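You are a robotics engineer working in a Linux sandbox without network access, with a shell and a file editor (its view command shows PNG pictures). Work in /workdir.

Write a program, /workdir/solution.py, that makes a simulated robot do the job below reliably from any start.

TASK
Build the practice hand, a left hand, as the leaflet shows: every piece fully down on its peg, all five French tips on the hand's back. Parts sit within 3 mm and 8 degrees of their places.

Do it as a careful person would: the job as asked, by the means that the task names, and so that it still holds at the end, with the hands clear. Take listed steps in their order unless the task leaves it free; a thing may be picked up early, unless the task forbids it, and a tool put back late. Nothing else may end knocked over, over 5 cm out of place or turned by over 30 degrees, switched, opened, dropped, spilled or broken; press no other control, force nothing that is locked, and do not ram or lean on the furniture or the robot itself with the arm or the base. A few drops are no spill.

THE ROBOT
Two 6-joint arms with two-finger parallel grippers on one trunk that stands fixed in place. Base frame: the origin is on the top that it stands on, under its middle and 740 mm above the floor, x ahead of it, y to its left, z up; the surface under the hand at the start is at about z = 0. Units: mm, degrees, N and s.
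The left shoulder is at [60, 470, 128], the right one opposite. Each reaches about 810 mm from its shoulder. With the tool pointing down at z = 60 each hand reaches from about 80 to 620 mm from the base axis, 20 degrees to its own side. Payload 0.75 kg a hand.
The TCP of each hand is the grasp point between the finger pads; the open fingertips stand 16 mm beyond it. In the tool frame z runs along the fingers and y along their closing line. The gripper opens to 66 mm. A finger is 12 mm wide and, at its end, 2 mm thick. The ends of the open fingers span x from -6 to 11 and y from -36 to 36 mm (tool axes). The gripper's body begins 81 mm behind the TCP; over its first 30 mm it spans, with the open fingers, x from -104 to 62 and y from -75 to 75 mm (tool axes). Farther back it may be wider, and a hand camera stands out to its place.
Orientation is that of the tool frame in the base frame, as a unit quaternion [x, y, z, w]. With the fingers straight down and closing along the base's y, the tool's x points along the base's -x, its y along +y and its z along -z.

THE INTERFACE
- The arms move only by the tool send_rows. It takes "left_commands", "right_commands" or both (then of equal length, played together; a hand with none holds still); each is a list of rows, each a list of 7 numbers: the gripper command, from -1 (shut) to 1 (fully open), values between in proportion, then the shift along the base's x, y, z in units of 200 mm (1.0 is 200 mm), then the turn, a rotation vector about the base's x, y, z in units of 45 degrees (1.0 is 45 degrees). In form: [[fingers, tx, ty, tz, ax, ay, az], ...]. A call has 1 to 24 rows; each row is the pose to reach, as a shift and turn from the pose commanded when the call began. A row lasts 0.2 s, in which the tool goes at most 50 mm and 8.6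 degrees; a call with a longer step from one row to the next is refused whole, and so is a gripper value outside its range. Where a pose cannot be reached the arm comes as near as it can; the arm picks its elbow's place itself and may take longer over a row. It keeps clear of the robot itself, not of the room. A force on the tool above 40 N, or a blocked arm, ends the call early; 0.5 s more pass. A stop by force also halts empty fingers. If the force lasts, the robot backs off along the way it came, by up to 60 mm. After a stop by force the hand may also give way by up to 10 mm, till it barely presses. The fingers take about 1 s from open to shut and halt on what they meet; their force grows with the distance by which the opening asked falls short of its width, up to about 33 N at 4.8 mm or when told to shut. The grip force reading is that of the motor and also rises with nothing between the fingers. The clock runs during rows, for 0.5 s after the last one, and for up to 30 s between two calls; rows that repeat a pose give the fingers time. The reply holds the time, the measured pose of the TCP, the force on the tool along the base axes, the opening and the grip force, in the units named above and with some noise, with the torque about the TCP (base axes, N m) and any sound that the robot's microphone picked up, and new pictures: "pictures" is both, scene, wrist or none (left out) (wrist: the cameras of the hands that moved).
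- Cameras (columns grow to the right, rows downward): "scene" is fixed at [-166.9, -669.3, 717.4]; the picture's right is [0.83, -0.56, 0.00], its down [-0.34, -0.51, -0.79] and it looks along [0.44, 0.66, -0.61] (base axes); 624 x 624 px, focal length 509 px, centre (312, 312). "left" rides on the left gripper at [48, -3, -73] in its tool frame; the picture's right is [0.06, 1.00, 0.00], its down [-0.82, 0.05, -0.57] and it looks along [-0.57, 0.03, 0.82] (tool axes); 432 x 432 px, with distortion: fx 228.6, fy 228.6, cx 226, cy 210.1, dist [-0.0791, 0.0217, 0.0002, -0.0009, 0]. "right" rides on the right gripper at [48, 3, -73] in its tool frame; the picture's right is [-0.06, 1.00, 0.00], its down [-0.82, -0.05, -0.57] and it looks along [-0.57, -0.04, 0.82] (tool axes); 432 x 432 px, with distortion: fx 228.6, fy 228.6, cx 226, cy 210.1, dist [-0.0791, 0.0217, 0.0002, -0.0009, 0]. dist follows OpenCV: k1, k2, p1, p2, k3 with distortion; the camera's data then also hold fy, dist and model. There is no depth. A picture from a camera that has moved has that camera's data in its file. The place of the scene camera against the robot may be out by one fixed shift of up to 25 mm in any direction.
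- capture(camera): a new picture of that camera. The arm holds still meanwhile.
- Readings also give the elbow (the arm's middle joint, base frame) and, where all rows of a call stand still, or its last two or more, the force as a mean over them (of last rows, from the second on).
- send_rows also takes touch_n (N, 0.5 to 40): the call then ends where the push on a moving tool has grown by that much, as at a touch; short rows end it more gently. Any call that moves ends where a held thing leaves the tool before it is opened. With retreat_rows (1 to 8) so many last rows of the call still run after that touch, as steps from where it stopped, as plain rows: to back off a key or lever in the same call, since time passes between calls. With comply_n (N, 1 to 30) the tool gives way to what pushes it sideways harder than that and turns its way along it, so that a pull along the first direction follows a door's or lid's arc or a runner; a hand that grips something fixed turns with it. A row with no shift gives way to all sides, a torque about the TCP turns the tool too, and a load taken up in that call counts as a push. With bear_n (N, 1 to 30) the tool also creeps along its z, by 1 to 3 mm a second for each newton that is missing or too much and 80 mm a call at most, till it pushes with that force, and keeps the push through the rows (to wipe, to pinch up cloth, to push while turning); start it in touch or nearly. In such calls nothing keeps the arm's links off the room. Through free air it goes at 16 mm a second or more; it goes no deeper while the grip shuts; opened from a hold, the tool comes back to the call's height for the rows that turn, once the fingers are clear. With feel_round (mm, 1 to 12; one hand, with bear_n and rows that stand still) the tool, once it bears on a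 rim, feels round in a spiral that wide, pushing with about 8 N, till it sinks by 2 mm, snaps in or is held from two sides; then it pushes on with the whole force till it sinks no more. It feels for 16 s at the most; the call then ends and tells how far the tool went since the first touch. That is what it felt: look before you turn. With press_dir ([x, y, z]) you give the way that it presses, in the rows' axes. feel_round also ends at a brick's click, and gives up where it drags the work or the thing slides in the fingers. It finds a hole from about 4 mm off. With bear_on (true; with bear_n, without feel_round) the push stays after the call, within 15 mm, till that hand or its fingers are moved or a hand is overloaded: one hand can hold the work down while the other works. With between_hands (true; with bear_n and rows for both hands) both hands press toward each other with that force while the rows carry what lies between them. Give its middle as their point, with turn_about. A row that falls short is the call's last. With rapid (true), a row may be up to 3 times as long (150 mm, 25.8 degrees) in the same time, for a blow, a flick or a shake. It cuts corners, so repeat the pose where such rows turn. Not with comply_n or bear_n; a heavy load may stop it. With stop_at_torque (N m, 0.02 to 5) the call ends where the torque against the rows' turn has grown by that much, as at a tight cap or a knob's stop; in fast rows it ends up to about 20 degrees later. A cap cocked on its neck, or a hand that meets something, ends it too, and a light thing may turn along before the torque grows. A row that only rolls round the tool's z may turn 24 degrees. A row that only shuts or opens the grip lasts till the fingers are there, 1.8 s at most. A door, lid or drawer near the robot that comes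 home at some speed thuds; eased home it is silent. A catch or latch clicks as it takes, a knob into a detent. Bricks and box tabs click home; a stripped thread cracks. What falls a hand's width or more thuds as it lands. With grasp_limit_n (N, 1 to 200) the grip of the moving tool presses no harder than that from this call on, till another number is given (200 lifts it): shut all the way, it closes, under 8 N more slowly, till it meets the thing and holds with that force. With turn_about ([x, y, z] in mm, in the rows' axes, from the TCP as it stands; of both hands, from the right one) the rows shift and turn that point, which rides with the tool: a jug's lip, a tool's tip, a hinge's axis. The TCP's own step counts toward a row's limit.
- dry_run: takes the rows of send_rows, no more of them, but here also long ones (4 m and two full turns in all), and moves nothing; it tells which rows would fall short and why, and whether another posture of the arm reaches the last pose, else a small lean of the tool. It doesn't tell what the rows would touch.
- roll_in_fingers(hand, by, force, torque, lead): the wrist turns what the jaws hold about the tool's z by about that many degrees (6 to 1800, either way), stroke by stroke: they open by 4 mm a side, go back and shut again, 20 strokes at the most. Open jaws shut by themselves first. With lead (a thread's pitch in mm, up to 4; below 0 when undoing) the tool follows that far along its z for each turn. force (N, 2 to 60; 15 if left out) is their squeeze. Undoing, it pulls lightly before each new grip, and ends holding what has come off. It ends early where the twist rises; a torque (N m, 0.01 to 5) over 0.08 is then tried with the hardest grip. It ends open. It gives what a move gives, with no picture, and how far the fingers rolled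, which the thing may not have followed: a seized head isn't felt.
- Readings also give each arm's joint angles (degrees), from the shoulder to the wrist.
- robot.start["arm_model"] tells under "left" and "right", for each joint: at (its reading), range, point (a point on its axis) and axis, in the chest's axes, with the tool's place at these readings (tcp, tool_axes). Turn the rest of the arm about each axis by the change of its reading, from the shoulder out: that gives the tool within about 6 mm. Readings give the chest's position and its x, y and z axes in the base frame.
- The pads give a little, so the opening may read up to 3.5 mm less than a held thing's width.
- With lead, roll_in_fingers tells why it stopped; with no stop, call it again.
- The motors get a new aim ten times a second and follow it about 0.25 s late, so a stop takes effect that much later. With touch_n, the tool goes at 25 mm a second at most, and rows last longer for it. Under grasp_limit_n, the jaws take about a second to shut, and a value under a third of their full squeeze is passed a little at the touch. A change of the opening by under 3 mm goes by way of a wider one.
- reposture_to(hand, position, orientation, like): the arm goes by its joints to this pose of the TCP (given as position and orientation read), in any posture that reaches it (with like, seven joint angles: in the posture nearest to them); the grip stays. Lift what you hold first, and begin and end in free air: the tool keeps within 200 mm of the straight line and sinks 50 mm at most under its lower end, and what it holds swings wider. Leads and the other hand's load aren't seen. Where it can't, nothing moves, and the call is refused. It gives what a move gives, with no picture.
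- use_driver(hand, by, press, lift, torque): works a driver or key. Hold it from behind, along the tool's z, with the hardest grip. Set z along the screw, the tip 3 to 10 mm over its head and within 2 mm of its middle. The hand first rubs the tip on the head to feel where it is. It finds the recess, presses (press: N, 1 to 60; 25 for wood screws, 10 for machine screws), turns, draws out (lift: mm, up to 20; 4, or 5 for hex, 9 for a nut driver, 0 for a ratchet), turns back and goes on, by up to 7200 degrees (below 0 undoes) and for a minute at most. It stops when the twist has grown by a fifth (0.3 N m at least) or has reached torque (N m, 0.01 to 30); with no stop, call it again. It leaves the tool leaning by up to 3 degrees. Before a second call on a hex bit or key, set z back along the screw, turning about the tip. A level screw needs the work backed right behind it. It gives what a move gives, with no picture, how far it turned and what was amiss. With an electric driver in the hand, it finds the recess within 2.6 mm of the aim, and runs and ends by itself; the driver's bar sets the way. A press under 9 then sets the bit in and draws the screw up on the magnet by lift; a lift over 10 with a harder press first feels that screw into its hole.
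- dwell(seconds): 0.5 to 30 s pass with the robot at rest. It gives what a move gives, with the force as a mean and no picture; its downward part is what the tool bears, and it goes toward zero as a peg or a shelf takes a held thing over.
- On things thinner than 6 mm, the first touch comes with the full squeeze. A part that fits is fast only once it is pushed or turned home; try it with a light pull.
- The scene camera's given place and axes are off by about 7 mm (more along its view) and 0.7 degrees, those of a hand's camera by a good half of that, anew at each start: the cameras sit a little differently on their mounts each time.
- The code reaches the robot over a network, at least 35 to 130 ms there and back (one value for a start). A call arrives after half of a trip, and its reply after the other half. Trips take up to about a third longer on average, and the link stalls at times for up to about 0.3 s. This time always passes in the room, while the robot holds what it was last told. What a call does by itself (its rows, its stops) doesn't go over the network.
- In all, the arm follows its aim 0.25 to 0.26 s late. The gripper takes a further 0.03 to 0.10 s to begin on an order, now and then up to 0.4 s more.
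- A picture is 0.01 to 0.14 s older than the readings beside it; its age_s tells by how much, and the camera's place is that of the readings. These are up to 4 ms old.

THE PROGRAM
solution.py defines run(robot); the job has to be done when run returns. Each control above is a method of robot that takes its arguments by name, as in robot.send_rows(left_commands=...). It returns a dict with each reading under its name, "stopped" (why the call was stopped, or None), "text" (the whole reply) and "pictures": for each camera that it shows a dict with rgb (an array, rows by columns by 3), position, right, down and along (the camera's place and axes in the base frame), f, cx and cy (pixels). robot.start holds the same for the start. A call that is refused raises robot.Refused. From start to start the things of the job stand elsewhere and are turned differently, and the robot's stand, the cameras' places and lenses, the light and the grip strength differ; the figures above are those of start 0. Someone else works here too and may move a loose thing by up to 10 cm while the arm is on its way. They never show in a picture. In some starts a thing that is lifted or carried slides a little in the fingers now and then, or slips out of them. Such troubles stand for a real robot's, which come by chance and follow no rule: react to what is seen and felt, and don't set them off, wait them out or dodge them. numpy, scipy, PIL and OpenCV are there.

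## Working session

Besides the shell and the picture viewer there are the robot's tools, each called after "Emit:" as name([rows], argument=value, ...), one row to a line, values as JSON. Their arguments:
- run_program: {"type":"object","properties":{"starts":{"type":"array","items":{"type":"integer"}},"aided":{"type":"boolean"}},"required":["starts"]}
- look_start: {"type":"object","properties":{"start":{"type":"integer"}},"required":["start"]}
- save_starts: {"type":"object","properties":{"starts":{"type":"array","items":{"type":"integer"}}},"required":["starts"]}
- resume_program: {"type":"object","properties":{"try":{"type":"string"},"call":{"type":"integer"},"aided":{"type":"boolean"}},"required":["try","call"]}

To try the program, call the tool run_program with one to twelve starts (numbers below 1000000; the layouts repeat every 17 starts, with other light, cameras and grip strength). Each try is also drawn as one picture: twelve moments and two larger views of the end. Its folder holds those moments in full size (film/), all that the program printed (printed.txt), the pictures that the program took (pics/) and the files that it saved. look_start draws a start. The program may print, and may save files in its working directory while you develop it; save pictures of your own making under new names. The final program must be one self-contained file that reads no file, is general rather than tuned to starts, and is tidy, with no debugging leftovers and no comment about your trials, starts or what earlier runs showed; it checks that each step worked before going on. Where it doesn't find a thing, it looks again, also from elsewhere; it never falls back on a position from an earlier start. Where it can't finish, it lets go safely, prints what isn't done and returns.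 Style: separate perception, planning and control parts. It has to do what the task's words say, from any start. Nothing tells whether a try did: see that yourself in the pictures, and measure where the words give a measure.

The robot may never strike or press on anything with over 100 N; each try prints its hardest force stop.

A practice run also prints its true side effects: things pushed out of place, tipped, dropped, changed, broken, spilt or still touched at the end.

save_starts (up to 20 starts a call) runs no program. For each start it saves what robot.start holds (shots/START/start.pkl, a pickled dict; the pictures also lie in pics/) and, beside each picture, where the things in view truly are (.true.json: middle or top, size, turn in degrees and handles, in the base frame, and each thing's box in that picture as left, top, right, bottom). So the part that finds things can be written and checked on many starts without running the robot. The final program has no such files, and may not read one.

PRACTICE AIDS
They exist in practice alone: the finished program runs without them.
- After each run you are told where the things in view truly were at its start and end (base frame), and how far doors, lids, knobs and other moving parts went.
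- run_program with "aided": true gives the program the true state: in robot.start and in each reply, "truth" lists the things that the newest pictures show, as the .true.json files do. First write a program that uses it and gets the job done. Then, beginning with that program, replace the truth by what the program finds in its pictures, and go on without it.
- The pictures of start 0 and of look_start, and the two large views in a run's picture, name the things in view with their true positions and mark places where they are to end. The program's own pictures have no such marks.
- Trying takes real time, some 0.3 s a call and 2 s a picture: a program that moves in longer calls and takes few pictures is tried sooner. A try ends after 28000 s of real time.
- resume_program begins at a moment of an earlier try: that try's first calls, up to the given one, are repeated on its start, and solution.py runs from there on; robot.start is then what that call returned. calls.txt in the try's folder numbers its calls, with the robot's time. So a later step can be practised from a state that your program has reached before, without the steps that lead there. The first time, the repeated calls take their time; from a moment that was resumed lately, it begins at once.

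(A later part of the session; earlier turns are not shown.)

```bash
cd /workdir; cat src/k_*.py src/m_*.py
```

```text
# ========================================================================================= control


class Trouble(Exception):
    """A step did not work out."""


class Arm:
    """Turns paths of joint readings into rows, allowing for the joints' sag and friction."""
    FRICTION = np.array([0.28, 0.53, 0.45, 0.2, 0.17, 0.33]) * DEG
    SAG = np.array([0, 0.135, 0.2, 0.65, 0.45, 0]) * DEG

    def __init__(self, robot, world, hand):
        self.robot, self.world, self.hand, self.tool = robot, world, hand, world.tools[hand]
        self.lead, self.asked, self.reply = np.zeros(6), OPEN, robot.start
        self.aim = self.resting(self.joints)

    @property
    def joints(self):
        return self.tool.stance.joints

    @property
    def opening(self):
        return self.tool.stance.opening

    def resting(self, joints):
        """The aim at which the joints rest without friction."""
        return joints - self.SAG * (self.tool.torques(joints) + Tool.USUAL_TORQUE)

    def split(self, path, pace):
        """Cuts a path into steps that fit into rows."""
        steps, last = [], self.joints
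        for joints in path:
            count = 1
            while True:
                pieces = np.linspace(last, joints, count + 1)
                poses = [tool_pose(self.hand, piece) for piece in pieces]
                gaps = np.array([gap_between(a, b) for a, b in zip(poses, poses[1:])])
                excess = (gaps / (pace, 6.3 * DEG)).max()
                if excess <= 1:
                    break
                count = max(count + 1, int(count * excess))
            steps, last = steps + list(pieces[1:]), joints
        return steps

    def play(self, steps, **options):
        """One call, with a row for each step."""
        last, before, aims = self.joints, self.joints, []
        for joints in steps:
            self.lead, last = np.clip(self.lead + (joints - last) / (0.04 * DEG), -1, 1), joints
            aims.append(self.resting(joints) + self.FRICTION * self.lead)
        reply = self.send(aims, **options)
        excess = self.aim - self.resting(self.joints)
        sliding = (self.joints - before) * self.lead > 0.15 * DEG
        expected = np.where(sliding, self.FRICTION * self.lead, np.clip(excess, -self.FRICTION, self.FRICTION))
        self.aim = self.aim - (excess - expected) * (1.0 if reply["stopped"] or abs(last - before).max() > 3 * DEG else 0.7)
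        return reply

    def send(self, aims, **options):
        """One call, with a row for each aim of the joints."""
        start, rows = tool_pose(self.hand, self.aim), []
        for pose in (tool_pose(self.hand, aim) for aim in aims):
            swing = Rotation.from_matrix(pose[:3, :3] @ start[:3, :3].T).as_rotvec() / (45 * DEG)
            rows.append([2 * self.asked / OPEN - 1, *(pose[:3, 3] - start[:3, 3]) / 200, *swing])
        try:
            self.reply = self.robot.send_rows(**{self.hand + "_commands": np.array(rows, float).tolist()}, **options)
        except self.robot.Refused as refusal:
            raise Trouble(f"a move was refused: {refusal}") from refusal
        self.aim = aims[-1]
        for hand in HANDS:
            joints, coarse = joints_for(hand, read_pose(self.reply, hand)), read_joints(self.reply, hand)
            self.world.note(hand, joints if np.allclose(joints, coarse, atol=DEG) else coarse, self.reply[hand + "_gripper_width"])
        return self.reply

    def follow(self, path, pace=34.0, **options):
        """Goes along a path and comes to rest. Returns why it was stopped, if it was."""
        steps = self.split(path, pace)
        steps.append(steps[-1])
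        while steps:
            turned = np.cumsum([gap_between(tool_pose(self.hand, a), tool_pose(self.hand, b))[1] for a, b in zip([self.joints] + steps, steps)])
            count = min(24, int(np.sum(turned < 150 * DEG)))
            reply, steps = self.play(steps[:count], **options), steps[count:]
            if reply["stopped"]:
                return reply["stopped"]
        return None

    def glide(self, pose, pace=15.0, **options):
        """Moves the tool along a straight line."""
        start = self.tool.pose
        far, angle = gap_between(start, pose)
        count = int(max(far / pace, angle / (5 * DEG))) + 1
        path = [self.tool.readings_for(blend(start, pose, n / count), nearby=True) for n in range(1, count + 1)]
        if np.isnan(path).any():
            raise Trouble("a pose is out of reach")
        return self.follow(path, **options)

    def fingers(self, opening, **options):
        self.asked = float(np.clip(opening, 0, OPEN))
        return self.send([self.aim] * 2, **options)

    def look(self):
        """A view from the hand's camera, taken together with the readings."""
        return self.world.view(self.hand, self.send([self.aim], pictures="wrist")["pictures"][self.hand])


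class Approach:
    """Brings a frame that rides with the tool down the z axis of a goal.

    The joints stick and slip, so the last part of the way is made by three of them alone, in small steps.
    rider gives the frame in the tool's axes and goal gives a pose in the room, both as now believed.
    """
    TRIOS = ([0, 2, 4], [0, 1, 2], [0, 1, 4], [2, 3, 4])
    PLAY = np.array([0.45, 0.85, 0.48, 0.32, 0.27, 0.53]) * DEG

    def __init__(self, arm, rider, goal):
        self.arm, self.tool, self.rider, self.goal = arm, arm.tool, rider, goal
        levers = self.levers(self.end())
        self.trio = min(self.TRIOS, key=lambda trio: np.linalg.norm(np.linalg.pinv(levers[:, trio])) * (1 + (trio != self.TRIOS[0])))

    def end(self):
        joints = self.tool.readings_for(self.goal() @ inverse(self.rider()), nearby=True)
        if np.isnan(joints).any():
            raise Trouble("a pose is out of reach")
        return joints

    def offset(self):
        """The rider's twist from the goal, in the goal's axes."""
        return twist_of(inverse(self.goal()) @ self.tool.pose @ self.rider())

    def levers(self, joints):
        """How each joint shifts the rider, in the goal's axes."""
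        frames = joint_frames(self.arm.hand, self.tool.bent(joints))
        twists = joint_twists(self.arm.hand, frames)
        return self.goal()[:3, :3].T @ (twists[:3] + np.cross(twists[3:].T, (frames[-1] @ self.rider())[:3, 3]).T)

    def stepped(self, joints, step):
        def place(angles):
            return (inverse(self.goal()) @ self.tool.pose_at(angles) @ self.rider())[:3, 3]
        wanted, joints = place(joints) + step, joints.copy()
        for _ in range(3):
            joints[self.trio] += np.linalg.solve(self.levers(joints)[:, self.trio], wanted - place(joints))
        return joints

    def entry(self, height):
        """The joint angles from which the three joints lead down to the goal."""
        return self.stepped(self.end(), (0, 0, height))

    def askew(self):
        """The angle by which the rider would miss the goal, coming from here."""
        arrival = self.tool.pose_at(self.stepped(self.arm.joints, -self.offset()[:3]))
        return gap_between(arrival, self.tool.pose_at(self.end()))[1]

    def inch(self, step, force):
        """Shifts the rider by a step, of which the part sideways comes first. Says whether it met something."""
        arm, before, aim = self.arm, self.arm.joints, self.arm.aim
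        count = int(np.linalg.norm(step) / 4) + 1
        changes = np.array([self.stepped(before, np.multiply(step, (1, 1, n / count))) - before for n in range(1, count + 1)])
        if abs(np.diff(changes, axis=0, prepend=0)).max() > 4 * DEG or not 10 * DEG < (before + changes[-1])[4] < 125 * DEG:
            raise Trouble("the arm is too cramped for fine work")
        back = changes[-1] * arm.lead < 0
        slight = back & (abs(changes[-1]) * np.linalg.norm(self.levers(before) * [[1], [1], [0.2]], axis=0) < 0.3)
        lead0 = arm.lead.copy()  #dbg
        arm.lead = np.where(back & ~slight, np.sign(changes[-1]), arm.lead)
        jump = self.PLAY * arm.lead * (back & ~slight)
        stopped = arm.send(list(aim + jump + changes * ~slight), touch_n=force)["stopped"]
        if stopped:
            arm.aim = aim + jump + arm.joints - before
        log("INCH", arm.hand, int(bool(stopped)), *np.r_[before / DEG, lead0, changes[-1] * ~slight / DEG, jump / DEG, (arm.joints - before) / DEG].round(3), level=3)  #dbg
        return bool(stopped)

    def close_in(self, height, tolerance, slack=1.5):
        """Comes down to a height, give or take the slack, and centred within the tolerance."""
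        touches = 0
        for _ in range(14):
            x, y, z = self.offset()[:3] - (0, 0, height)
            log(f"      {x:.2f} {y:.2f} {z:.1f}", level=2)  #dbg
            if touches > 1 or np.hypot(x, y) < tolerance and -slack < z < slack:
                break
            share = 0 if -slack < z < 0 else 0.6 if np.hypot(x, y) < 2 * tolerance else 0.4
            touches += self.inch((-0.7 * x, -0.7 * y, -share * z), 7)

    def press(self, force):
        """Goes on to a little beyond the goal, till it meets something."""
        x, y, z = self.offset()[:3]
        self.inch((-0.6 * x, -0.6 * y, -z - 2.5), force)


class Lost(Trouble):
    """A piece is not where it was believed to be."""


class Worker:
    """One arm that finds its way round the room and handles pieces."""

    def __init__(self, robot, world, hand):
        self.world, self.hand, self.tool, self.arm = world, hand, world.tools[hand], Arm(robot, world, hand)
        self.home = joints_for(hand, shift(270, -420 * SIDE[hand], 290) @ facing(0, 0))

    @property
    def held(self):
        return next((thing for thing in self.world.things if thing.parent is self.tool), None)

    def grips(self):
        return self.held is not None and self.arm.opening > 2.5

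    def load(self):
        return Shell([(HULLS[self.held.kind], self.held.local)]) if self.held else None

    def expect(self, stopped):
        if stopped:
            raise Trouble(f"the {self.hand} arm was stopped: {stopped}")

    def travel(self, joints, opening=None, space=None, patient=False):
        """Goes there, and sets the jaws, if there is a free way."""
        arm, space, load = self.arm, space or Space(self.world, self.hand), self.load()
        opening = arm.asked if opening is None else opening
        early = opening <= arm.asked or space.room(arm.joints, opening) > 8
        if abs(joints - arm.joints).max() > 2.5 * DEG:
            widest = max(arm.opening, opening * early)
            path = Router(space, arm.joints, joints, widest, load).path(patient)
            if path is None:
                return False
            arm.asked = opening if early else arm.asked
            self.expect(arm.follow(space.paced(arm.joints, path, widest, load)))
            if abs(joints - arm.joints).max() > 4 * DEG:
                log("    short", ((joints - arm.joints) / DEG).round(), (joints / DEG).round(), arm.reply["text"][:300])  #dbg
                raise Trouble(f"the {self.hand} arm fell short")
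        if arm.asked != opening:
            arm.fingers(opening)
        return True

    def go(self, joints, opening=None):
        if not in_range(joints) or not self.travel(joints, opening, patient=True):
            log("    no way", (self.arm.joints / DEG).round(), (joints / DEG).round(), [round(Space(self.world, self.hand).room(q, self.arm.asked, self.load())) for q in (self.arm.joints, joints)])  #dbg
            raise Trouble(f"the {self.hand} arm finds no way")

    def park(self):
        self.go(self.home)

    def face(self, target, distance, wish, lowest=0.0, room=15.0):
        """Goes to where the camera sees a point, if it can."""
        space = Space(self.world, self.hand)
        postures = list(itertools.islice(viewpoints(self.world, space, np.array(target), distance, wish, lowest, room), 3))
        return any(self.travel(joints, OPEN, space) for joints in postures) or any(self.travel(joints, OPEN, space, True) for joints in postures[:1])

    def line_up(self, approach, height):
        """Turns the tool till the approach will end square to its goal."""
        space = Space(self.world, self.hand)
        for _ in range(2):
            log(f"    askew {approach.askew() / DEG:.1f}", tw(approach.offset()), level=2)  #dbg
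            if approach.askew() > 12 * DEG:
                self.go(approach.entry(height))
            elif approach.askew() > 1.8 * DEG:
                self.expect(self.arm.follow([approach.entry(height)], pace=12))
        if space.room(approach.end(), self.arm.opening) < -1.5:
            raise Trouble(f"the {self.held.kind} sits badly in the jaws")

    def observe(self, piece, stages, helper=None):
        """Looks and corrects the belief. Returns the views."""
        views = [worker.arm.look() for worker in (self, helper) if worker]
        self.world.forget_views()
        if self.held and not self.grips():
            raise Lost(f"the {piece.kind} has slipped out of the jaws")
        self.world.check(views, stages)
        keep(views)  #dbg
        log("      seen", *[f"{agreement([view], piece):.2f}" for view in views], level=2)  #dbg
        return views

    def take(self, piece, transfer):
        """Grips a loose piece and lifts it."""
        grasp, grip = transfer.grasp, shift(*PAD) @ turn(0, np.pi)
        planned = transfer.start.pose @ grasp.pose @ grip
        spot = carry(grasp.pose, PAD)
        approach = Approach(self.arm, lambda: grip, lambda: make_pose(planned[:3, :3], carry(piece.pose, spot)))
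        self.go(approach.entry(BACK), transfer.openings[0])
        piece.loosen(spread(1, 0, 0, 1))
        for stages, height, tolerance, slack in ((MEDIUM, 12, 2, 4), (FINE, 0, 1, 1.5)):
            if agreement(self.observe(piece, stages), piece) < 0.35:
                raise Lost(f"the {piece.kind} is no longer there")
            approach.close_in(height, tolerance, slack)
        log("    grasp", tw(approach.offset()))  #dbg
        if np.linalg.norm(approach.offset()[:3]) > 3:
            raise Trouble(f"the jaws did not get round the {piece.kind}")
        self.arm.fingers(0)
        log(f"    width {self.arm.opening} of {grasp.width:.1f}")  #dbg
        if not max(-7, 2.5 - grasp.width) < self.arm.opening - grasp.width < 4:
            raise Lost(f"the jaws did not close on the {piece.kind}")
        piece.put(self.tool, inverse(self.tool.pose) @ piece.pose, spread(1, 1, 2, 4), shift(*spot))
        self.observe(piece, FINE)
        self.expect(self.arm.glide(shift(z=25) @ self.tool.pose))
        self.check_hold()
        log("    hold", tw(twist_of(inverse(shift(*PAD)) @ piece.local @ grasp.pose @ shift(*PAD))))  #dbg

    def check_hold(self):
        """Measures anew how the piece sits in the jaws."""
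        piece, view = self.held, self.arm.look()
        self.world.forget_views()
        if not self.grips():
            raise Lost(f"the {piece.kind} has slipped out of the jaws")
        score = refit_held(self.world, view, piece)
        keep([view])  #dbg
        if score < 0.3:
            raise Lost(f"the {piece.kind} is not seen in the jaws")

    def lift_off(self, station):
        """Raises the held piece if it is at or just over a station."""
        x, y, z = (inverse(station.above) @ self.held.pose)[:3, 3]
        if station.seat and np.hypot(x, y) < 20 and z < 0:
            with contextlib.suppress(Trouble):
                self.arm.glide(shift(*-z * station.pose[:3, 2]) @ self.tool.pose, pace=6)

    def back_off(self):
        """Draws the jaws straight back, unless that would bring the arm up against something."""
        space, back = Space(self.world, self.hand), self.tool.pose @ shift(z=-BACK)
        here, there = (space.room(joints, self.arm.opening) for joints in (self.arm.joints, self.tool.readings_for(back)))
        if there > min(here, 0) - 3:
            self.expect(self.arm.glide(back))

    def put_down(self, transfer, sure=True):
        """Sets the held piece on a free spot. Unless sure of the hold, it goes by feel."""
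        piece, station = self.held, transfer.end
        level = inverse(station.pose) @ shift(*carry(station.pose, MIDDLES[piece.kind]))
        approach = Approach(self.arm, lambda: piece.local @ level, lambda: station.pose @ level)
        self.go(approach.entry(25))
        if sure:
            self.check_hold()
            self.line_up(approach, 25)
        approach.close_in(3, 2.5)
        approach.press(4)
        log("    down", tw(approach.offset()))  #dbg
        pose = shift(*approach.offset()[:2]) @ station.pose
        self.arm.fingers(transfer.openings[1])
        piece.put(None, pose, spread(2, 0.3, 0.5, 4))
        self.back_off()


class Fitting:
    """Pushes a held piece down on its peg, while the other arm's camera watches from the side."""
    AIMS = [(0, 0)] * 5 + [(0.9, 0), (-0.9, 0), (0, 0.9), (0, -0.9), (0, 0)]

    def __init__(self, worker, helper, seat, transfer):
        self.world, self.worker, self.helper, self.seat, self.transfer = worker.world, worker, helper, seat, transfer
        self.piece, self.aim = worker.held, (0, 0)
        self.place = seat.place @ turn(2, np.pi * (gap_between(seat.pose, transfer.end.pose)[1] > 90 * DEG))
        self.approach = Approach(worker.arm, lambda: self.piece.local, lambda: seat.parent.pose @ self.place @ shift(*self.aim))

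    def height(self):
        return (inverse(self.seat.pose) @ self.piece.pose)[2, 3]

    def look(self, doubt, stages=FINE):
        """Looks from both sides, allowing for so much movement of the piece."""
        self.piece.loosen(doubt)
        views = self.worker.observe(self.piece, stages, self.helper)
        log("    seen ", tw(twist_of(inverse(self.seat.parent.pose @ self.place) @ self.piece.pose)), f"{agreement(views, self.seat.parent):.2f}", level=2)  #dbg
        return agreement(views, self.piece)

    def arrive(self):
        worker, seat, approach, high = self.worker, self.seat, self.approach, self.seat.depth + 27
        worker.go(approach.entry(high) if seat.rise <= high + 1 else worker.tool.readings_for(self.transfer.end.above @ inverse(self.piece.local)))
        worker.check_hold()
        if seat.rise > high + 1:
            worker.expect(worker.arm.glide(worker.tool.pose_at(approach.entry(high)), touch_n=12))
        worker.line_up(approach, high)
        approach.close_in(seat.depth + 12, 1.5, 4)
        mouth = carry(seat.pose, (0, 0, seat.depth + 4))
        own = unit(mouth - self.world.cameras[worker.hand].pose[:3, 3])
        wish = unhidden(self.world, mouth, [self.piece, seat.parent], 70 * DEG, [own], worker.hand)
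        if not any(self.helper.face(mouth, distance, wish, 60, 25) for distance in (190, 240)):
            self.helper = None
        if self.look(spread(0.3, 0.3, 1, 1)) < 0.45:
            worker.check_hold()
            self.look(spread(0.3, 0.3, 1, 1))

    def try_on(self):
        """Centres the piece over the peg and presses. Tells whether it went well on."""
        approach, depth = self.approach, self.seat.depth
        if approach.askew() > 2.2 * DEG:
            approach.close_in(depth + 10, 3, 4)
            self.worker.line_up(approach, depth + 12)
        approach.close_in(depth + 4, 1.0, 2.5)
        self.look(spread(0.2, 0.2, 0.5, 0.5))
        approach.close_in(depth + 2.5, 0.7, 2)
        log("    gate ", tw(approach.offset()), bool(self.helper))  #dbg
        for force in (6, 8, 12, 16):
            approach.press(force)
            x, y, z = approach.offset()[:3]
            log("    felt ", tw(approach.offset()), bool(approach.arm.reply["stopped"]))  #dbg
            if z < 0.8 or abs(z - depth) < 1.3 and (force > 6 or np.hypot(x, y) > 1):
                break
        self.look(spread(0.5, 1.5, 2, 2))
        if self.height() < max(2, 0.5 * depth):
            return True
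        approach.inch((0, 0, depth + 6 - self.height()), 30)
        return False

    def release(self):
        """Lets go. A piece that then does not sit fully down is gripped again and pressed."""
        worker, piece, seat = self.worker, self.piece, self.seat
        for again in (True, True, False):
            worker.arm.fingers(self.transfer.openings[1])
            piece.put(seat.parent, self.place @ shift(z=max(self.height(), 0) / 2), spread(0.5, 2, 1.2, 3))
            score = self.look(np.zeros(6), MEDIUM)
            log("    left ", tw(twist_of(inverse(self.place) @ piece.local)), f"{score:.2f}")  #dbg
            if self.height() < 1.5 or not again:
                break
            worker.arm.fingers(0)
            piece.put(worker.tool, inverse(worker.tool.pose) @ piece.pose, spread(0.5, 0.5, 1, 2))
            self.approach.press(16)
        worker.back_off()
        if self.look(spread(0.2, 0.5, 0.5, 1)) < 0.3:
            raise Lost(f"the {piece.kind} did not stay on")

    def carry_out(self):
        self.arrive()
        for self.aim in self.AIMS:
            if self.try_on():
                return self.release()
        raise Trouble(f"the {self.piece.kind} does not go on")
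```

```bash
cd /workdir; cat src/n_*.py src/p_*.py; cat dev/dbg.py dev/summ.py dev/mk.sh
```

```text
SURVEY = (((100, 270), 90, 8), ((-150, 270), 150, 14), ((-150, 90), 130, 24), ((-130, -20), 60, 30), ((0, 110), 90, 5),
          ((60, -10), 90, 30), ((170, 120), 20, 28), ((180, 300), 20, 26), ((40, 400), -30, 14), ((-70, 400), 60, 6),
          ((-20, 200), 80, 30))


class Scout:
    """Moves the cameras about to find the pieces."""

    def __init__(self, robot, world, workers):
        self.robot, self.world, self.workers, self.sweeps = robot, world, workers, 0

    def alone(self, hand):
        """The worker of one hand, once the other has gone out of its way."""
        for worker in self.workers.values():
            if worker.hand != hand:
                worker.park()
        return self.workers[hand]

    def sweep(self, veer=0.0):
        """Takes pictures of the whole table with both hands."""
        for hand in HANDS:
            worker, side = self.alone(hand), -SIDE[hand]
            for (x, y), azimuth, lean in SURVEY:
                if worker.face(carry(self.world.board.pose, (x, y * side, 10)), 300, toward(veer - side * azimuth * DEG, lean * DEG), 165):
                    worker.arm.look()

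    def survey(self):
        """Finds the board, fits the cameras to it and finds everything else."""
        world = self.world
        find_board(world, world.view("scene", self.robot.start["pictures"]["scene"]))
        world.forget_views()
        for worker in sorted(self.workers.values(), key=lambda worker: -abs(worker.tool.pose[1, 3])):
            worker.travel(worker.home)
        world.view("scene", self.robot.capture(camera="scene")["pictures"]["scene"])
        self.sweep()
        for name, camera in world.cameras.items():
            world.balance[name][:] = white_balance([view.picture.image for view in world.views if view.camera is camera])
        world.check(world.views, COARSE)
        self.list_things()

    def list_things(self):
        world = self.world
        world.leaflet = find_leaflet(world, [Sight(world, view) for view in world.views])
        sights = [Sight(world, view) for view in world.views]
        world.clutter = cloth_balls(world, sights)
        add_new(world, sights)
        world.forget_views()

    def look_round(self, place, distance, count, without=()):
        """Views of a place from different sides."""
        world, ways = self.world, []
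        tallest = max([50] + [carry(piece.pose, CORNERS[piece.kind])[:, 2].max() for piece in world.loose()])
        for hand in sorted(HANDS, key=lambda hand: np.linalg.norm((SHOULDER[hand] - place)[:2]) + 1000 * (place[1] * SIDE[hand] > 120)):
            while len(ways) < count:
                worker = self.alone(hand)
                if not worker.face(place, distance + tallest - 50, unhidden(world, place, without, 38 * DEG, ways), tallest + 25):
                    break
                ways.append(unit(place - worker.arm.look().pose[:3, 3]))
        return world.views

    def take_stock(self, place, reach):
        """Brings the list of loose pieces near a place in line with the views. Returns those that are new."""
        world, views = self.world, self.world.views
        world.check(views, MEDIUM)
        sights = [Sight(world, view) for view in views]
        drop_missing(world, sights)
        added = add_new(world, sights, views, place, reach) if views else []
        world.check(views, FINE)
        keep(views)  #dbg
        world.forget_views()
        return added

    def inspect(self, piece):
        """Looks closely at a loose piece. Returns what is found in its place, if anything."""
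        place = piece.middle
        self.look_round(place, 180, 2, [piece])
        self.world.remove(piece)
        near = [found for found in self.take_stock(place, 125) if np.linalg.norm(found.middle - place) < 25]
        for found in near:
            found.inspected, found.under_way, found.failures = True, piece.under_way, piece.failures
        return near[0] if near else None

    def search(self, place):
        """Looks for a piece that went astray near a place."""
        place = np.r_[place[:2], 10]
        self.look_round(place, 300, 3)
        return self.take_stock(place, 220)

    def look_at_hand(self, stand):
        """Views of the practice hand from the robot's side and from both ends."""
        for hand in HANDS:
            worker = self.alone(hand)
            for azimuth, lean in ((15, 60), (65, 50)):
                if worker.face(carry(stand.pose, (0, 0, 150)), 260, toward(SIDE[hand] * azimuth * DEG, lean * DEG), 100, 25):
                    worker.arm.look()
        views = self.world.views
        self.world.forget_views()
        return views

    def search_everywhere(self):
        """Looks over the whole table again, from other sides."""
        self.sweeps += 1
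        self.sweep(self.sweeps * 70 * DEG)
        self.world.check(self.world.views, MEDIUM)
        sights = [Sight(self.world, view) for view in self.world.views]
        drop_missing(self.world, sights)
        add_new(self.world, sights)
        self.world.forget_views()


# ========================================================================================= the job


class Seat:
    """The place of a piece on the one below it, which is given by its seat."""

    def __init__(self, name, kind, below, place, depth, rise=38.0):
        self.name, self.kind, self.below, self.place, self.depth, self.rise = name, kind, below, place, depth, rise
        self.piece = None

    @property
    def parent(self):
        return self.below.piece

    @property
    def pose(self):
        return (self.parent or self.below).pose @ self.place

    def fault(self):
        """What is wrong here, if anything."""
        if self.piece is None:
            return "is not on"
        x, y, z, *angles = twist_of(inverse(self.place) @ self.piece.local)
        if np.linalg.norm([x, y, z]) > 2.5 or abs(wrap(np.linalg.norm(angles), np.pi)) > 8 * DEG:
            return "does not sit right"
        return None


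def leaflet_seats(stand):
    """The seats in the leaflet's order."""
    base, fingers = Seat("base", "stand", None, None, 0), ("little", "ring", "middle", "index")
    base.piece = stand
    wrist = Seat("wrist piece", "wrist piece", base, shift(z=18), 18, 45)
    cuff = Seat("cuff", "cuff", base, shift(z=17.8), 0, 85)
    palm = Seat("palm", "palm", wrist, shift(z=44), 18, 45)
    thumb = Seat("thumb joint", "thumb joint", palm, THUMB_ROOT, 12)
    longs = [Seat(f"{name} finger's long joint", "long joint", palm, place, 11) for name, place in zip(fingers, KNUCKLES)]
    shorts = [Seat(f"{name} finger's short joint", "short joint", below, shift(z=36), 11) for name, below in zip(fingers, longs)]
    tips = [Seat(f"{name} fingertip", "fingertip", below, shift(z=21), 11) for name, below in zip(fingers, shorts)]
    return [wrist, cuff, palm, thumb, *longs, *shorts, Seat("thumb tip", "thumb tip", thumb, shift(z=28), 12), *tips]


class Job:
    """Decides what to do next, and deals with what goes wrong."""
    TRIES_A_SEAT, ROUNDS = 16, 3

    def __init__(self, robot):
        self.world = World(robot.start)
        self.workers = {hand: Worker(robot, self.world, hand) for hand in HANDS}
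        self.scout = Scout(robot, self.world, self.workers)
        self.seats, self.astray, self.transfer = [], [], None

    def empty_seats(self):
        return [seat for seat in self.seats if seat.piece is None]

    def fresh_look(self, piece):
        """What stands in a loose piece's place, seen from close by; or None."""
        place, found = piece.middle, self.scout.inspect(piece)
        if found is None and len(self.world.loose()) < len(self.empty_seats()):
            self.astray.append(place)
        return found

    def find(self, kind):
        """A loose piece of this kind, freshly looked at; or None, after a step of the search for one."""
        loose = self.world.loose()
        pieces = [piece for piece in loose if piece.kind == kind]
        spare = [piece for piece in loose if sum(other.kind == piece.kind for other in loose) >
                 sum(seat.kind == piece.kind for seat in self.empty_seats())]
        doubtful = [piece for piece in spare if not piece.inspected]
        if self.astray:
            self.scout.search(self.astray.pop())
        elif pieces:
            found = self.fresh_look(min(pieces, key=lambda piece: (piece.failures // 2, not piece.under_way, not stands(piece.pose))))
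            return found if found and found.kind == kind else None
        elif doubtful:
            self.fresh_look(min(doubtful, key=lambda piece: stands(piece.pose)))
        else:
            self.scout.search_everywhere()
        return None

    def move(self, piece, transfer, seat=None):
        """Carries out a transfer. If that fails, the hand is freed again."""
        log("MOVE", seat and seat.name, piece.kind, piece.middle.round(), stands(piece.pose), transfer.hand, f"{transfer.cost:.1f}", "seat" if transfer.end.seat else stands(transfer.end.pose))  #dbg
        worker, piece.under_way, self.transfer = self.scout.alone(transfer.hand), seat is not None, transfer
        try:
            worker.take(piece, transfer)
            if transfer.end.seat:
                Fitting(worker, next(other for other in self.workers.values() if other is not worker), seat, transfer).carry_out()
            else:
                worker.put_down(transfer)
        except Trouble as trouble:
            print(f"{seat.name if seat else piece.kind}: {trouble}")
            log("    TROUBLE", trouble, worker.tool.pose[:3, 3].round())  #dbg
            piece.failures += 1
            self.free_hand(piece, isinstance(trouble, Lost))
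        if seat and piece.parent is seat.parent and piece in self.world.things:
            seat.piece = piece

    def free_hand(self, piece, lost):
        """Puts down what the hand still grips, draws it back and notes where to look for a lost piece."""
        transfer, worker = self.transfer, self.workers[self.transfer.hand]
        worker.arm.fingers(worker.arm.asked)
        if worker.grips():
            worker.lift_off(transfer.end)
            refuge = None if lost else Planner(self.world, piece).refuge(worker.hand, transfer.grasp.slipped(piece))
            for way, sure in ((refuge, True), (refuge, False), (transfer.undone(), False)):
                if way and worker.grips():
                    with contextlib.suppress(Trouble):
                        worker.put_down(way, sure)
        if lost or worker.held:
            self.astray.append(piece.middle)
            self.world.remove(piece)
        if worker.arm.asked == 0 or Space(self.world, worker.hand).room(worker.arm.joints, worker.arm.opening) < 15:
            worker.arm.fingers(max(worker.arm.asked, transfer.openings[0]))
            with contextlib.suppress(Trouble):
                worker.back_off()

    def set_aside(self, piece):
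        """Moves a loose piece to a free spot, if it can."""
        piece = self.fresh_look(piece)
        transfer = piece and Planner(self.world, piece).aside(self.empty_seats())
        if transfer:
            self.move(piece, transfer)

    def hemmed_in(self):
        """A loose piece that the growing hand would put out of reach; or None."""
        for piece in self.world.loose():
            seats = self.empty_seats()
            last = max([0] + [n for n, seat in enumerate(seats) if seat.kind == piece.kind])
            if last and piece.failures < 3 and np.linalg.norm((piece.pose - self.world.stand.pose)[:2, 3]) < 200:
                if not Planner(self.world, piece, seats[:last]).can_take() and Planner(self.world, piece).can_take():
                    return piece
        return None

    def advance(self, seat):
        """Brings a piece onto the seat, or a step nearer to it."""
        piece = self.hemmed_in()
        if piece:
            piece.failures += 1
            return self.set_aside(piece)
        piece = self.find(seat.kind)
        transfer = piece and Planner(self.world, piece).to_seat(seat)
        if transfer:
            self.move(piece, transfer, seat)
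        elif piece:
            log("NOPLAN", piece.kind, piece.middle.round())  #dbg
            piece.failures += 2
            near = [other for other in self.world.loose() if other is not piece and np.linalg.norm(other.middle - piece.middle) < 110]
            if near:
                self.set_aside(min(near, key=lambda other: np.linalg.norm(other.middle - piece.middle)))
        return None

    def fill(self, seat):
        sweeps = self.scout.sweeps
        for _ in range(self.TRIES_A_SEAT):
            if seat.piece or not seat.parent or self.scout.sweeps > sweeps + 2:
                break
            try:
                self.advance(seat)
            except Trouble as trouble:
                print(f"{seat.name}: {trouble}")
                log("    TROUBLE2", trouble)  #dbg
                self.world.forget_views()

    def review(self):
        """Looks over the hand, and empties the seats whose pieces are not seen on them."""
        views, filled = self.scout.look_at_hand(self.world.stand), [seat for seat in self.seats if seat.piece]
        for seat in filled:
            seat.piece.loosen(spread(0.3, 1, 0.7, 1.5))
        self.world.check(views, MEDIUM)
        keep(views)  #dbg
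        log("REVIEW", len(views), *[f"{agreement(views, seat.piece):.2f}" for seat in filled])  #dbg
        for seat in filled if len(views) > 1 else ():
            if seat.parent is None or agreement(views, seat.piece) < 0.2:
                self.world.remove(seat.piece)
                seat.piece = None

    def build(self):
        self.scout.survey()
        self.seats = leaflet_seats(self.world.stand)
        for _ in range(self.ROUNDS):
            for seat in self.seats:
                self.fill(seat)
            self.review()
            if not self.empty_seats():
                break

    def finish(self):
        """Leaves both hands open and clear, and says what is not done."""
        for worker in self.workers.values():
            if worker.held:
                self.free_hand(worker.held, False)
            with contextlib.suppress(Trouble):
                worker.go(worker.home, OPEN)
        faults = [f"the {seat.name} {seat.fault()}" for seat in self.seats if seat.fault()]
        print("The practice hand is built." if self.seats and not faults else "Not done: " + ("; ".join(faults) or "the whole hand"))


def run(robot):
    job = Job(robot)
    try:
        job.build()
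    except (Trouble, np.linalg.LinAlgError, ValueError) as trouble:
        print(f"Giving up: {trouble}")
    job.finish()
import numpy as np, cv2, pickle, re
from lib import *
NAMES={'long finger joint':'long joint','short finger joint':'short joint','fingertip':'fingertip','thumb joint':'thumb joint','thumb tip':'thumb tip','wrist piece':'wrist piece','palm piece':'palm','gold cuff':'cuff'}
def overlay(view,scale=2,edges=None):
    pic=view.picture
    im=cv2.resize(pic.image[...,::-1],None,fx=scale,fy=scale,interpolation=cv2.INTER_CUBIC)
    for e in (view.edges if edges is None else edges).values():
        xy=e.points[:,:2]/e.points[:,2:]
        for a,b,w in zip((pic.pixels(xy)+.5)*scale-.5,(pic.pixels(xy+e.normals*e.offsets[:,None]*e.pixel)+.5)*scale-.5,e.quality):
            if w>.2: cv2.line(im,tuple(a.round().astype(int)),tuple(b.round().astype(int)),(0,0,255))
            cv2.circle(im,tuple(a.round().astype(int)),1 if scale>1.6 else 0,(0,255,0) if w>.2 else (255,0,0),-1)
    return im
def tile(ims,n):
    h=max(i.shape[0] for i in ims); w=max(i.shape[1] for i in ims)
    ims=[cv2.copyMakeBorder(i,0,h-i.shape[0],0,w-i.shape[1],0) for i in ims]
    while len(ims)%n: ims.append(np.zeros_like(ims[0]))
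    return np.vstack([np.hstack(ims[i:i+n]) for i in range(0,len(ims),n)])
def truth_pose(t):
    k=NAMES[t['name']]
    return k,shift(*t['centre'][:2],t['foot_top_z'][0])@turn(2,t['yaw']*DEG)@shift(-9.7 if k=='palm' else 0)
def tw(T): return (twist_of(T)/[1,1,1,DEG,DEG,DEG]).round(2)
np.set_printoptions(linewidth=200,suppress=True)
import copy, time
class Spy:
    """counts calls, so that a state can be saved for resume_program"""
    def __init__(s,robot,n=0): s.robot=robot; s.start=robot.start; s.n=n; s.Refused=robot.Refused; s.truth=robot.start.get('truth'); s.clock=robot.start.get('clock'); s.shots=[]
    def __getattr__(s,k):
        if k.startswith('__') or k=='robot': raise AttributeError(k)
        f=getattr(s.robot,k)
        def g(**a):
            s.n+=1; r=f(**a); s.truth=r.get('truth') or s.truth; s.clock=r.get('clock',s.clock)
            t=r.get('text','')
            for m in re.findall(r'[^\n]*(?:sound|heard|thud|click)[^\n]*',t): _log('    SOUND',m[:120],level=3)
            if r.get('stopped') and 'touch' not in r['stopped']: _log('    STOP',r['stopped'][:160],level=3)
            return r
        return g
    def __getstate__(s): return dict(n=s.n)
    def __setstate__(s,d): s.__dict__.update(d)
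def _thing_get(s): return {k:v for k,v in s.__dict__.items() if k!='solids'}
def _thing_set(s,d): s.__dict__.update(d); s.solids=SHAPES[d['kind']]
Thing.__getstate__=_thing_get; Thing.__setstate__=_thing_set
def _arm_get(s): return {k:({a:b for a,b in v.items() if a!='pictures'} if k=='reply' else v) for k,v in s.__dict__.items()}
Arm.__getstate__=_arm_get
def save(spy,*state): pickle.dump((spy,*state),open(f'state{spy.n}.pkl','wb')); print('saved state',spy.n)
def restore(robot,path):
    spy,*state=pickle.load(open(path,'rb')); spy.__init__(robot,spy.n); return (spy,*state)
import lib,traceback,os
COUNT=[0]
def _keep(views):
    COUNT[0]+=1
    if views: cv2.imwrite(f'v{COUNT[0]:03d}.jpg',tile([overlay(v,1.5) for v in views],min(3,len(views))))
lib.keep=_keep
def _log(*a,level=1):
    line=' '.join(map(str,a)); open('full.txt','a').write(f'[{COUNT[0]}] '+line+'\n')
    if level<=lib.VERBOSE[0]: print(f'[{COUNT[0]}]',line)
lib.log=_log
def from_survey(robot,path):
    spy,world,workers=restore(robot,path); world.leaflet=None
    job=Job.__new__(Job); job.world,job.workers=world,workers; job.scout=Scout(spy,world,workers)
    job.scout.list_things(); job.steps=leaflet_steps(world.stand); return spy,job
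class OutOfTime(BaseException): pass
def drive(g,limit=2700):
    def run(robot):
        lib.VERBOSE[0]=0
        spy=Spy(robot); spy.limit=limit; job=Job(spy); fill,advance,T=job.fill,Job.advance,[]; n=[0]
        def adv(self,seat):
            n[0]+=1; _log('STATE',n[0],round(spy.clock),spy.n,level=3); pickle.dump((spy,job),open(f'adv{n[0]}.pkl','wb'))
            if spy.clock>limit: raise OutOfTime
            try: return advance(self,seat)
            except Trouble: raise
            except Exception:
                _log('BUG',traceback.format_exc()[-700:],level=3); raise Trouble('bug')
        Job.advance=adv
        try: job.build()
        except BaseException as e:
            _log('BUG',traceback.format_exc()[-700:],level=3); print('ended by',type(e).__name__)
        job.finish(); pickle.dump((spy,job),open('end.pkl','wb')); print('cpu',round(time.process_time()))
    g['run']=run
import sys,re,glob
brief='-b' in sys.argv
for d in [d for f in sys.argv[1:] if f[0]!='-' for d in sorted(glob.glob(f'/workdir/runs/{f}'))]:
    out=[]; cur=['']
    for l in open(f'{d}/full.txt'):
        if not l.startswith('['): continue
        n,l=l.split(' ',1); w=l.split()
        if not w: continue
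        if w[0]=='MOVE': cur=[n+' '+re.sub(r"[\[\]'(),]|finger's | joint|True",'',' '.join(w[1:])).replace('. ',' ')]; out.append(cur)
        elif w[0]=='gate': cur.append('g' if brief else 'g(%s)'%','.join(w[1:3]+w[6:7]))
        elif w[0]=='felt' and not brief: cur.append('f(%s)'%','.join(w[1:4]))
        elif w[0]=='left': cur.append('L(%s)'%','.join(w[3:4]+w[6:8]))
        elif w[0]=='hold' and max(abs(float(v)) for v in w[1:])>6: cur.append('H(%s)'%','.join(w[1:]))
        elif w[0]=='down': cur.append('D(%s)'%','.join(w[1:6]))
        elif w[0] in('no','gone:','TROUBLE','TROUBLE2','STOP','SOUND','short'): cur.append('!'+' '.join(w)[:110])
        elif w[0] in('BUG','NOPLAN','REVIEW'): out.append([n+'!'+' '.join(w)[:130]])
    print(d[14:],len(out),'gates',sum(x[0]=='g' for c in out for x in c[1:]))
    for c in out:
        if not brief or '!' in ''.join(c) or 'H(' in ''.join(c) or len(c)>5 or 'False' in c[0]: print(' ',*c)
#!/bin/bash
# concatenates the source parts
cd /workdir; cat src/[a-y]_*.py > dev/lib.py
```

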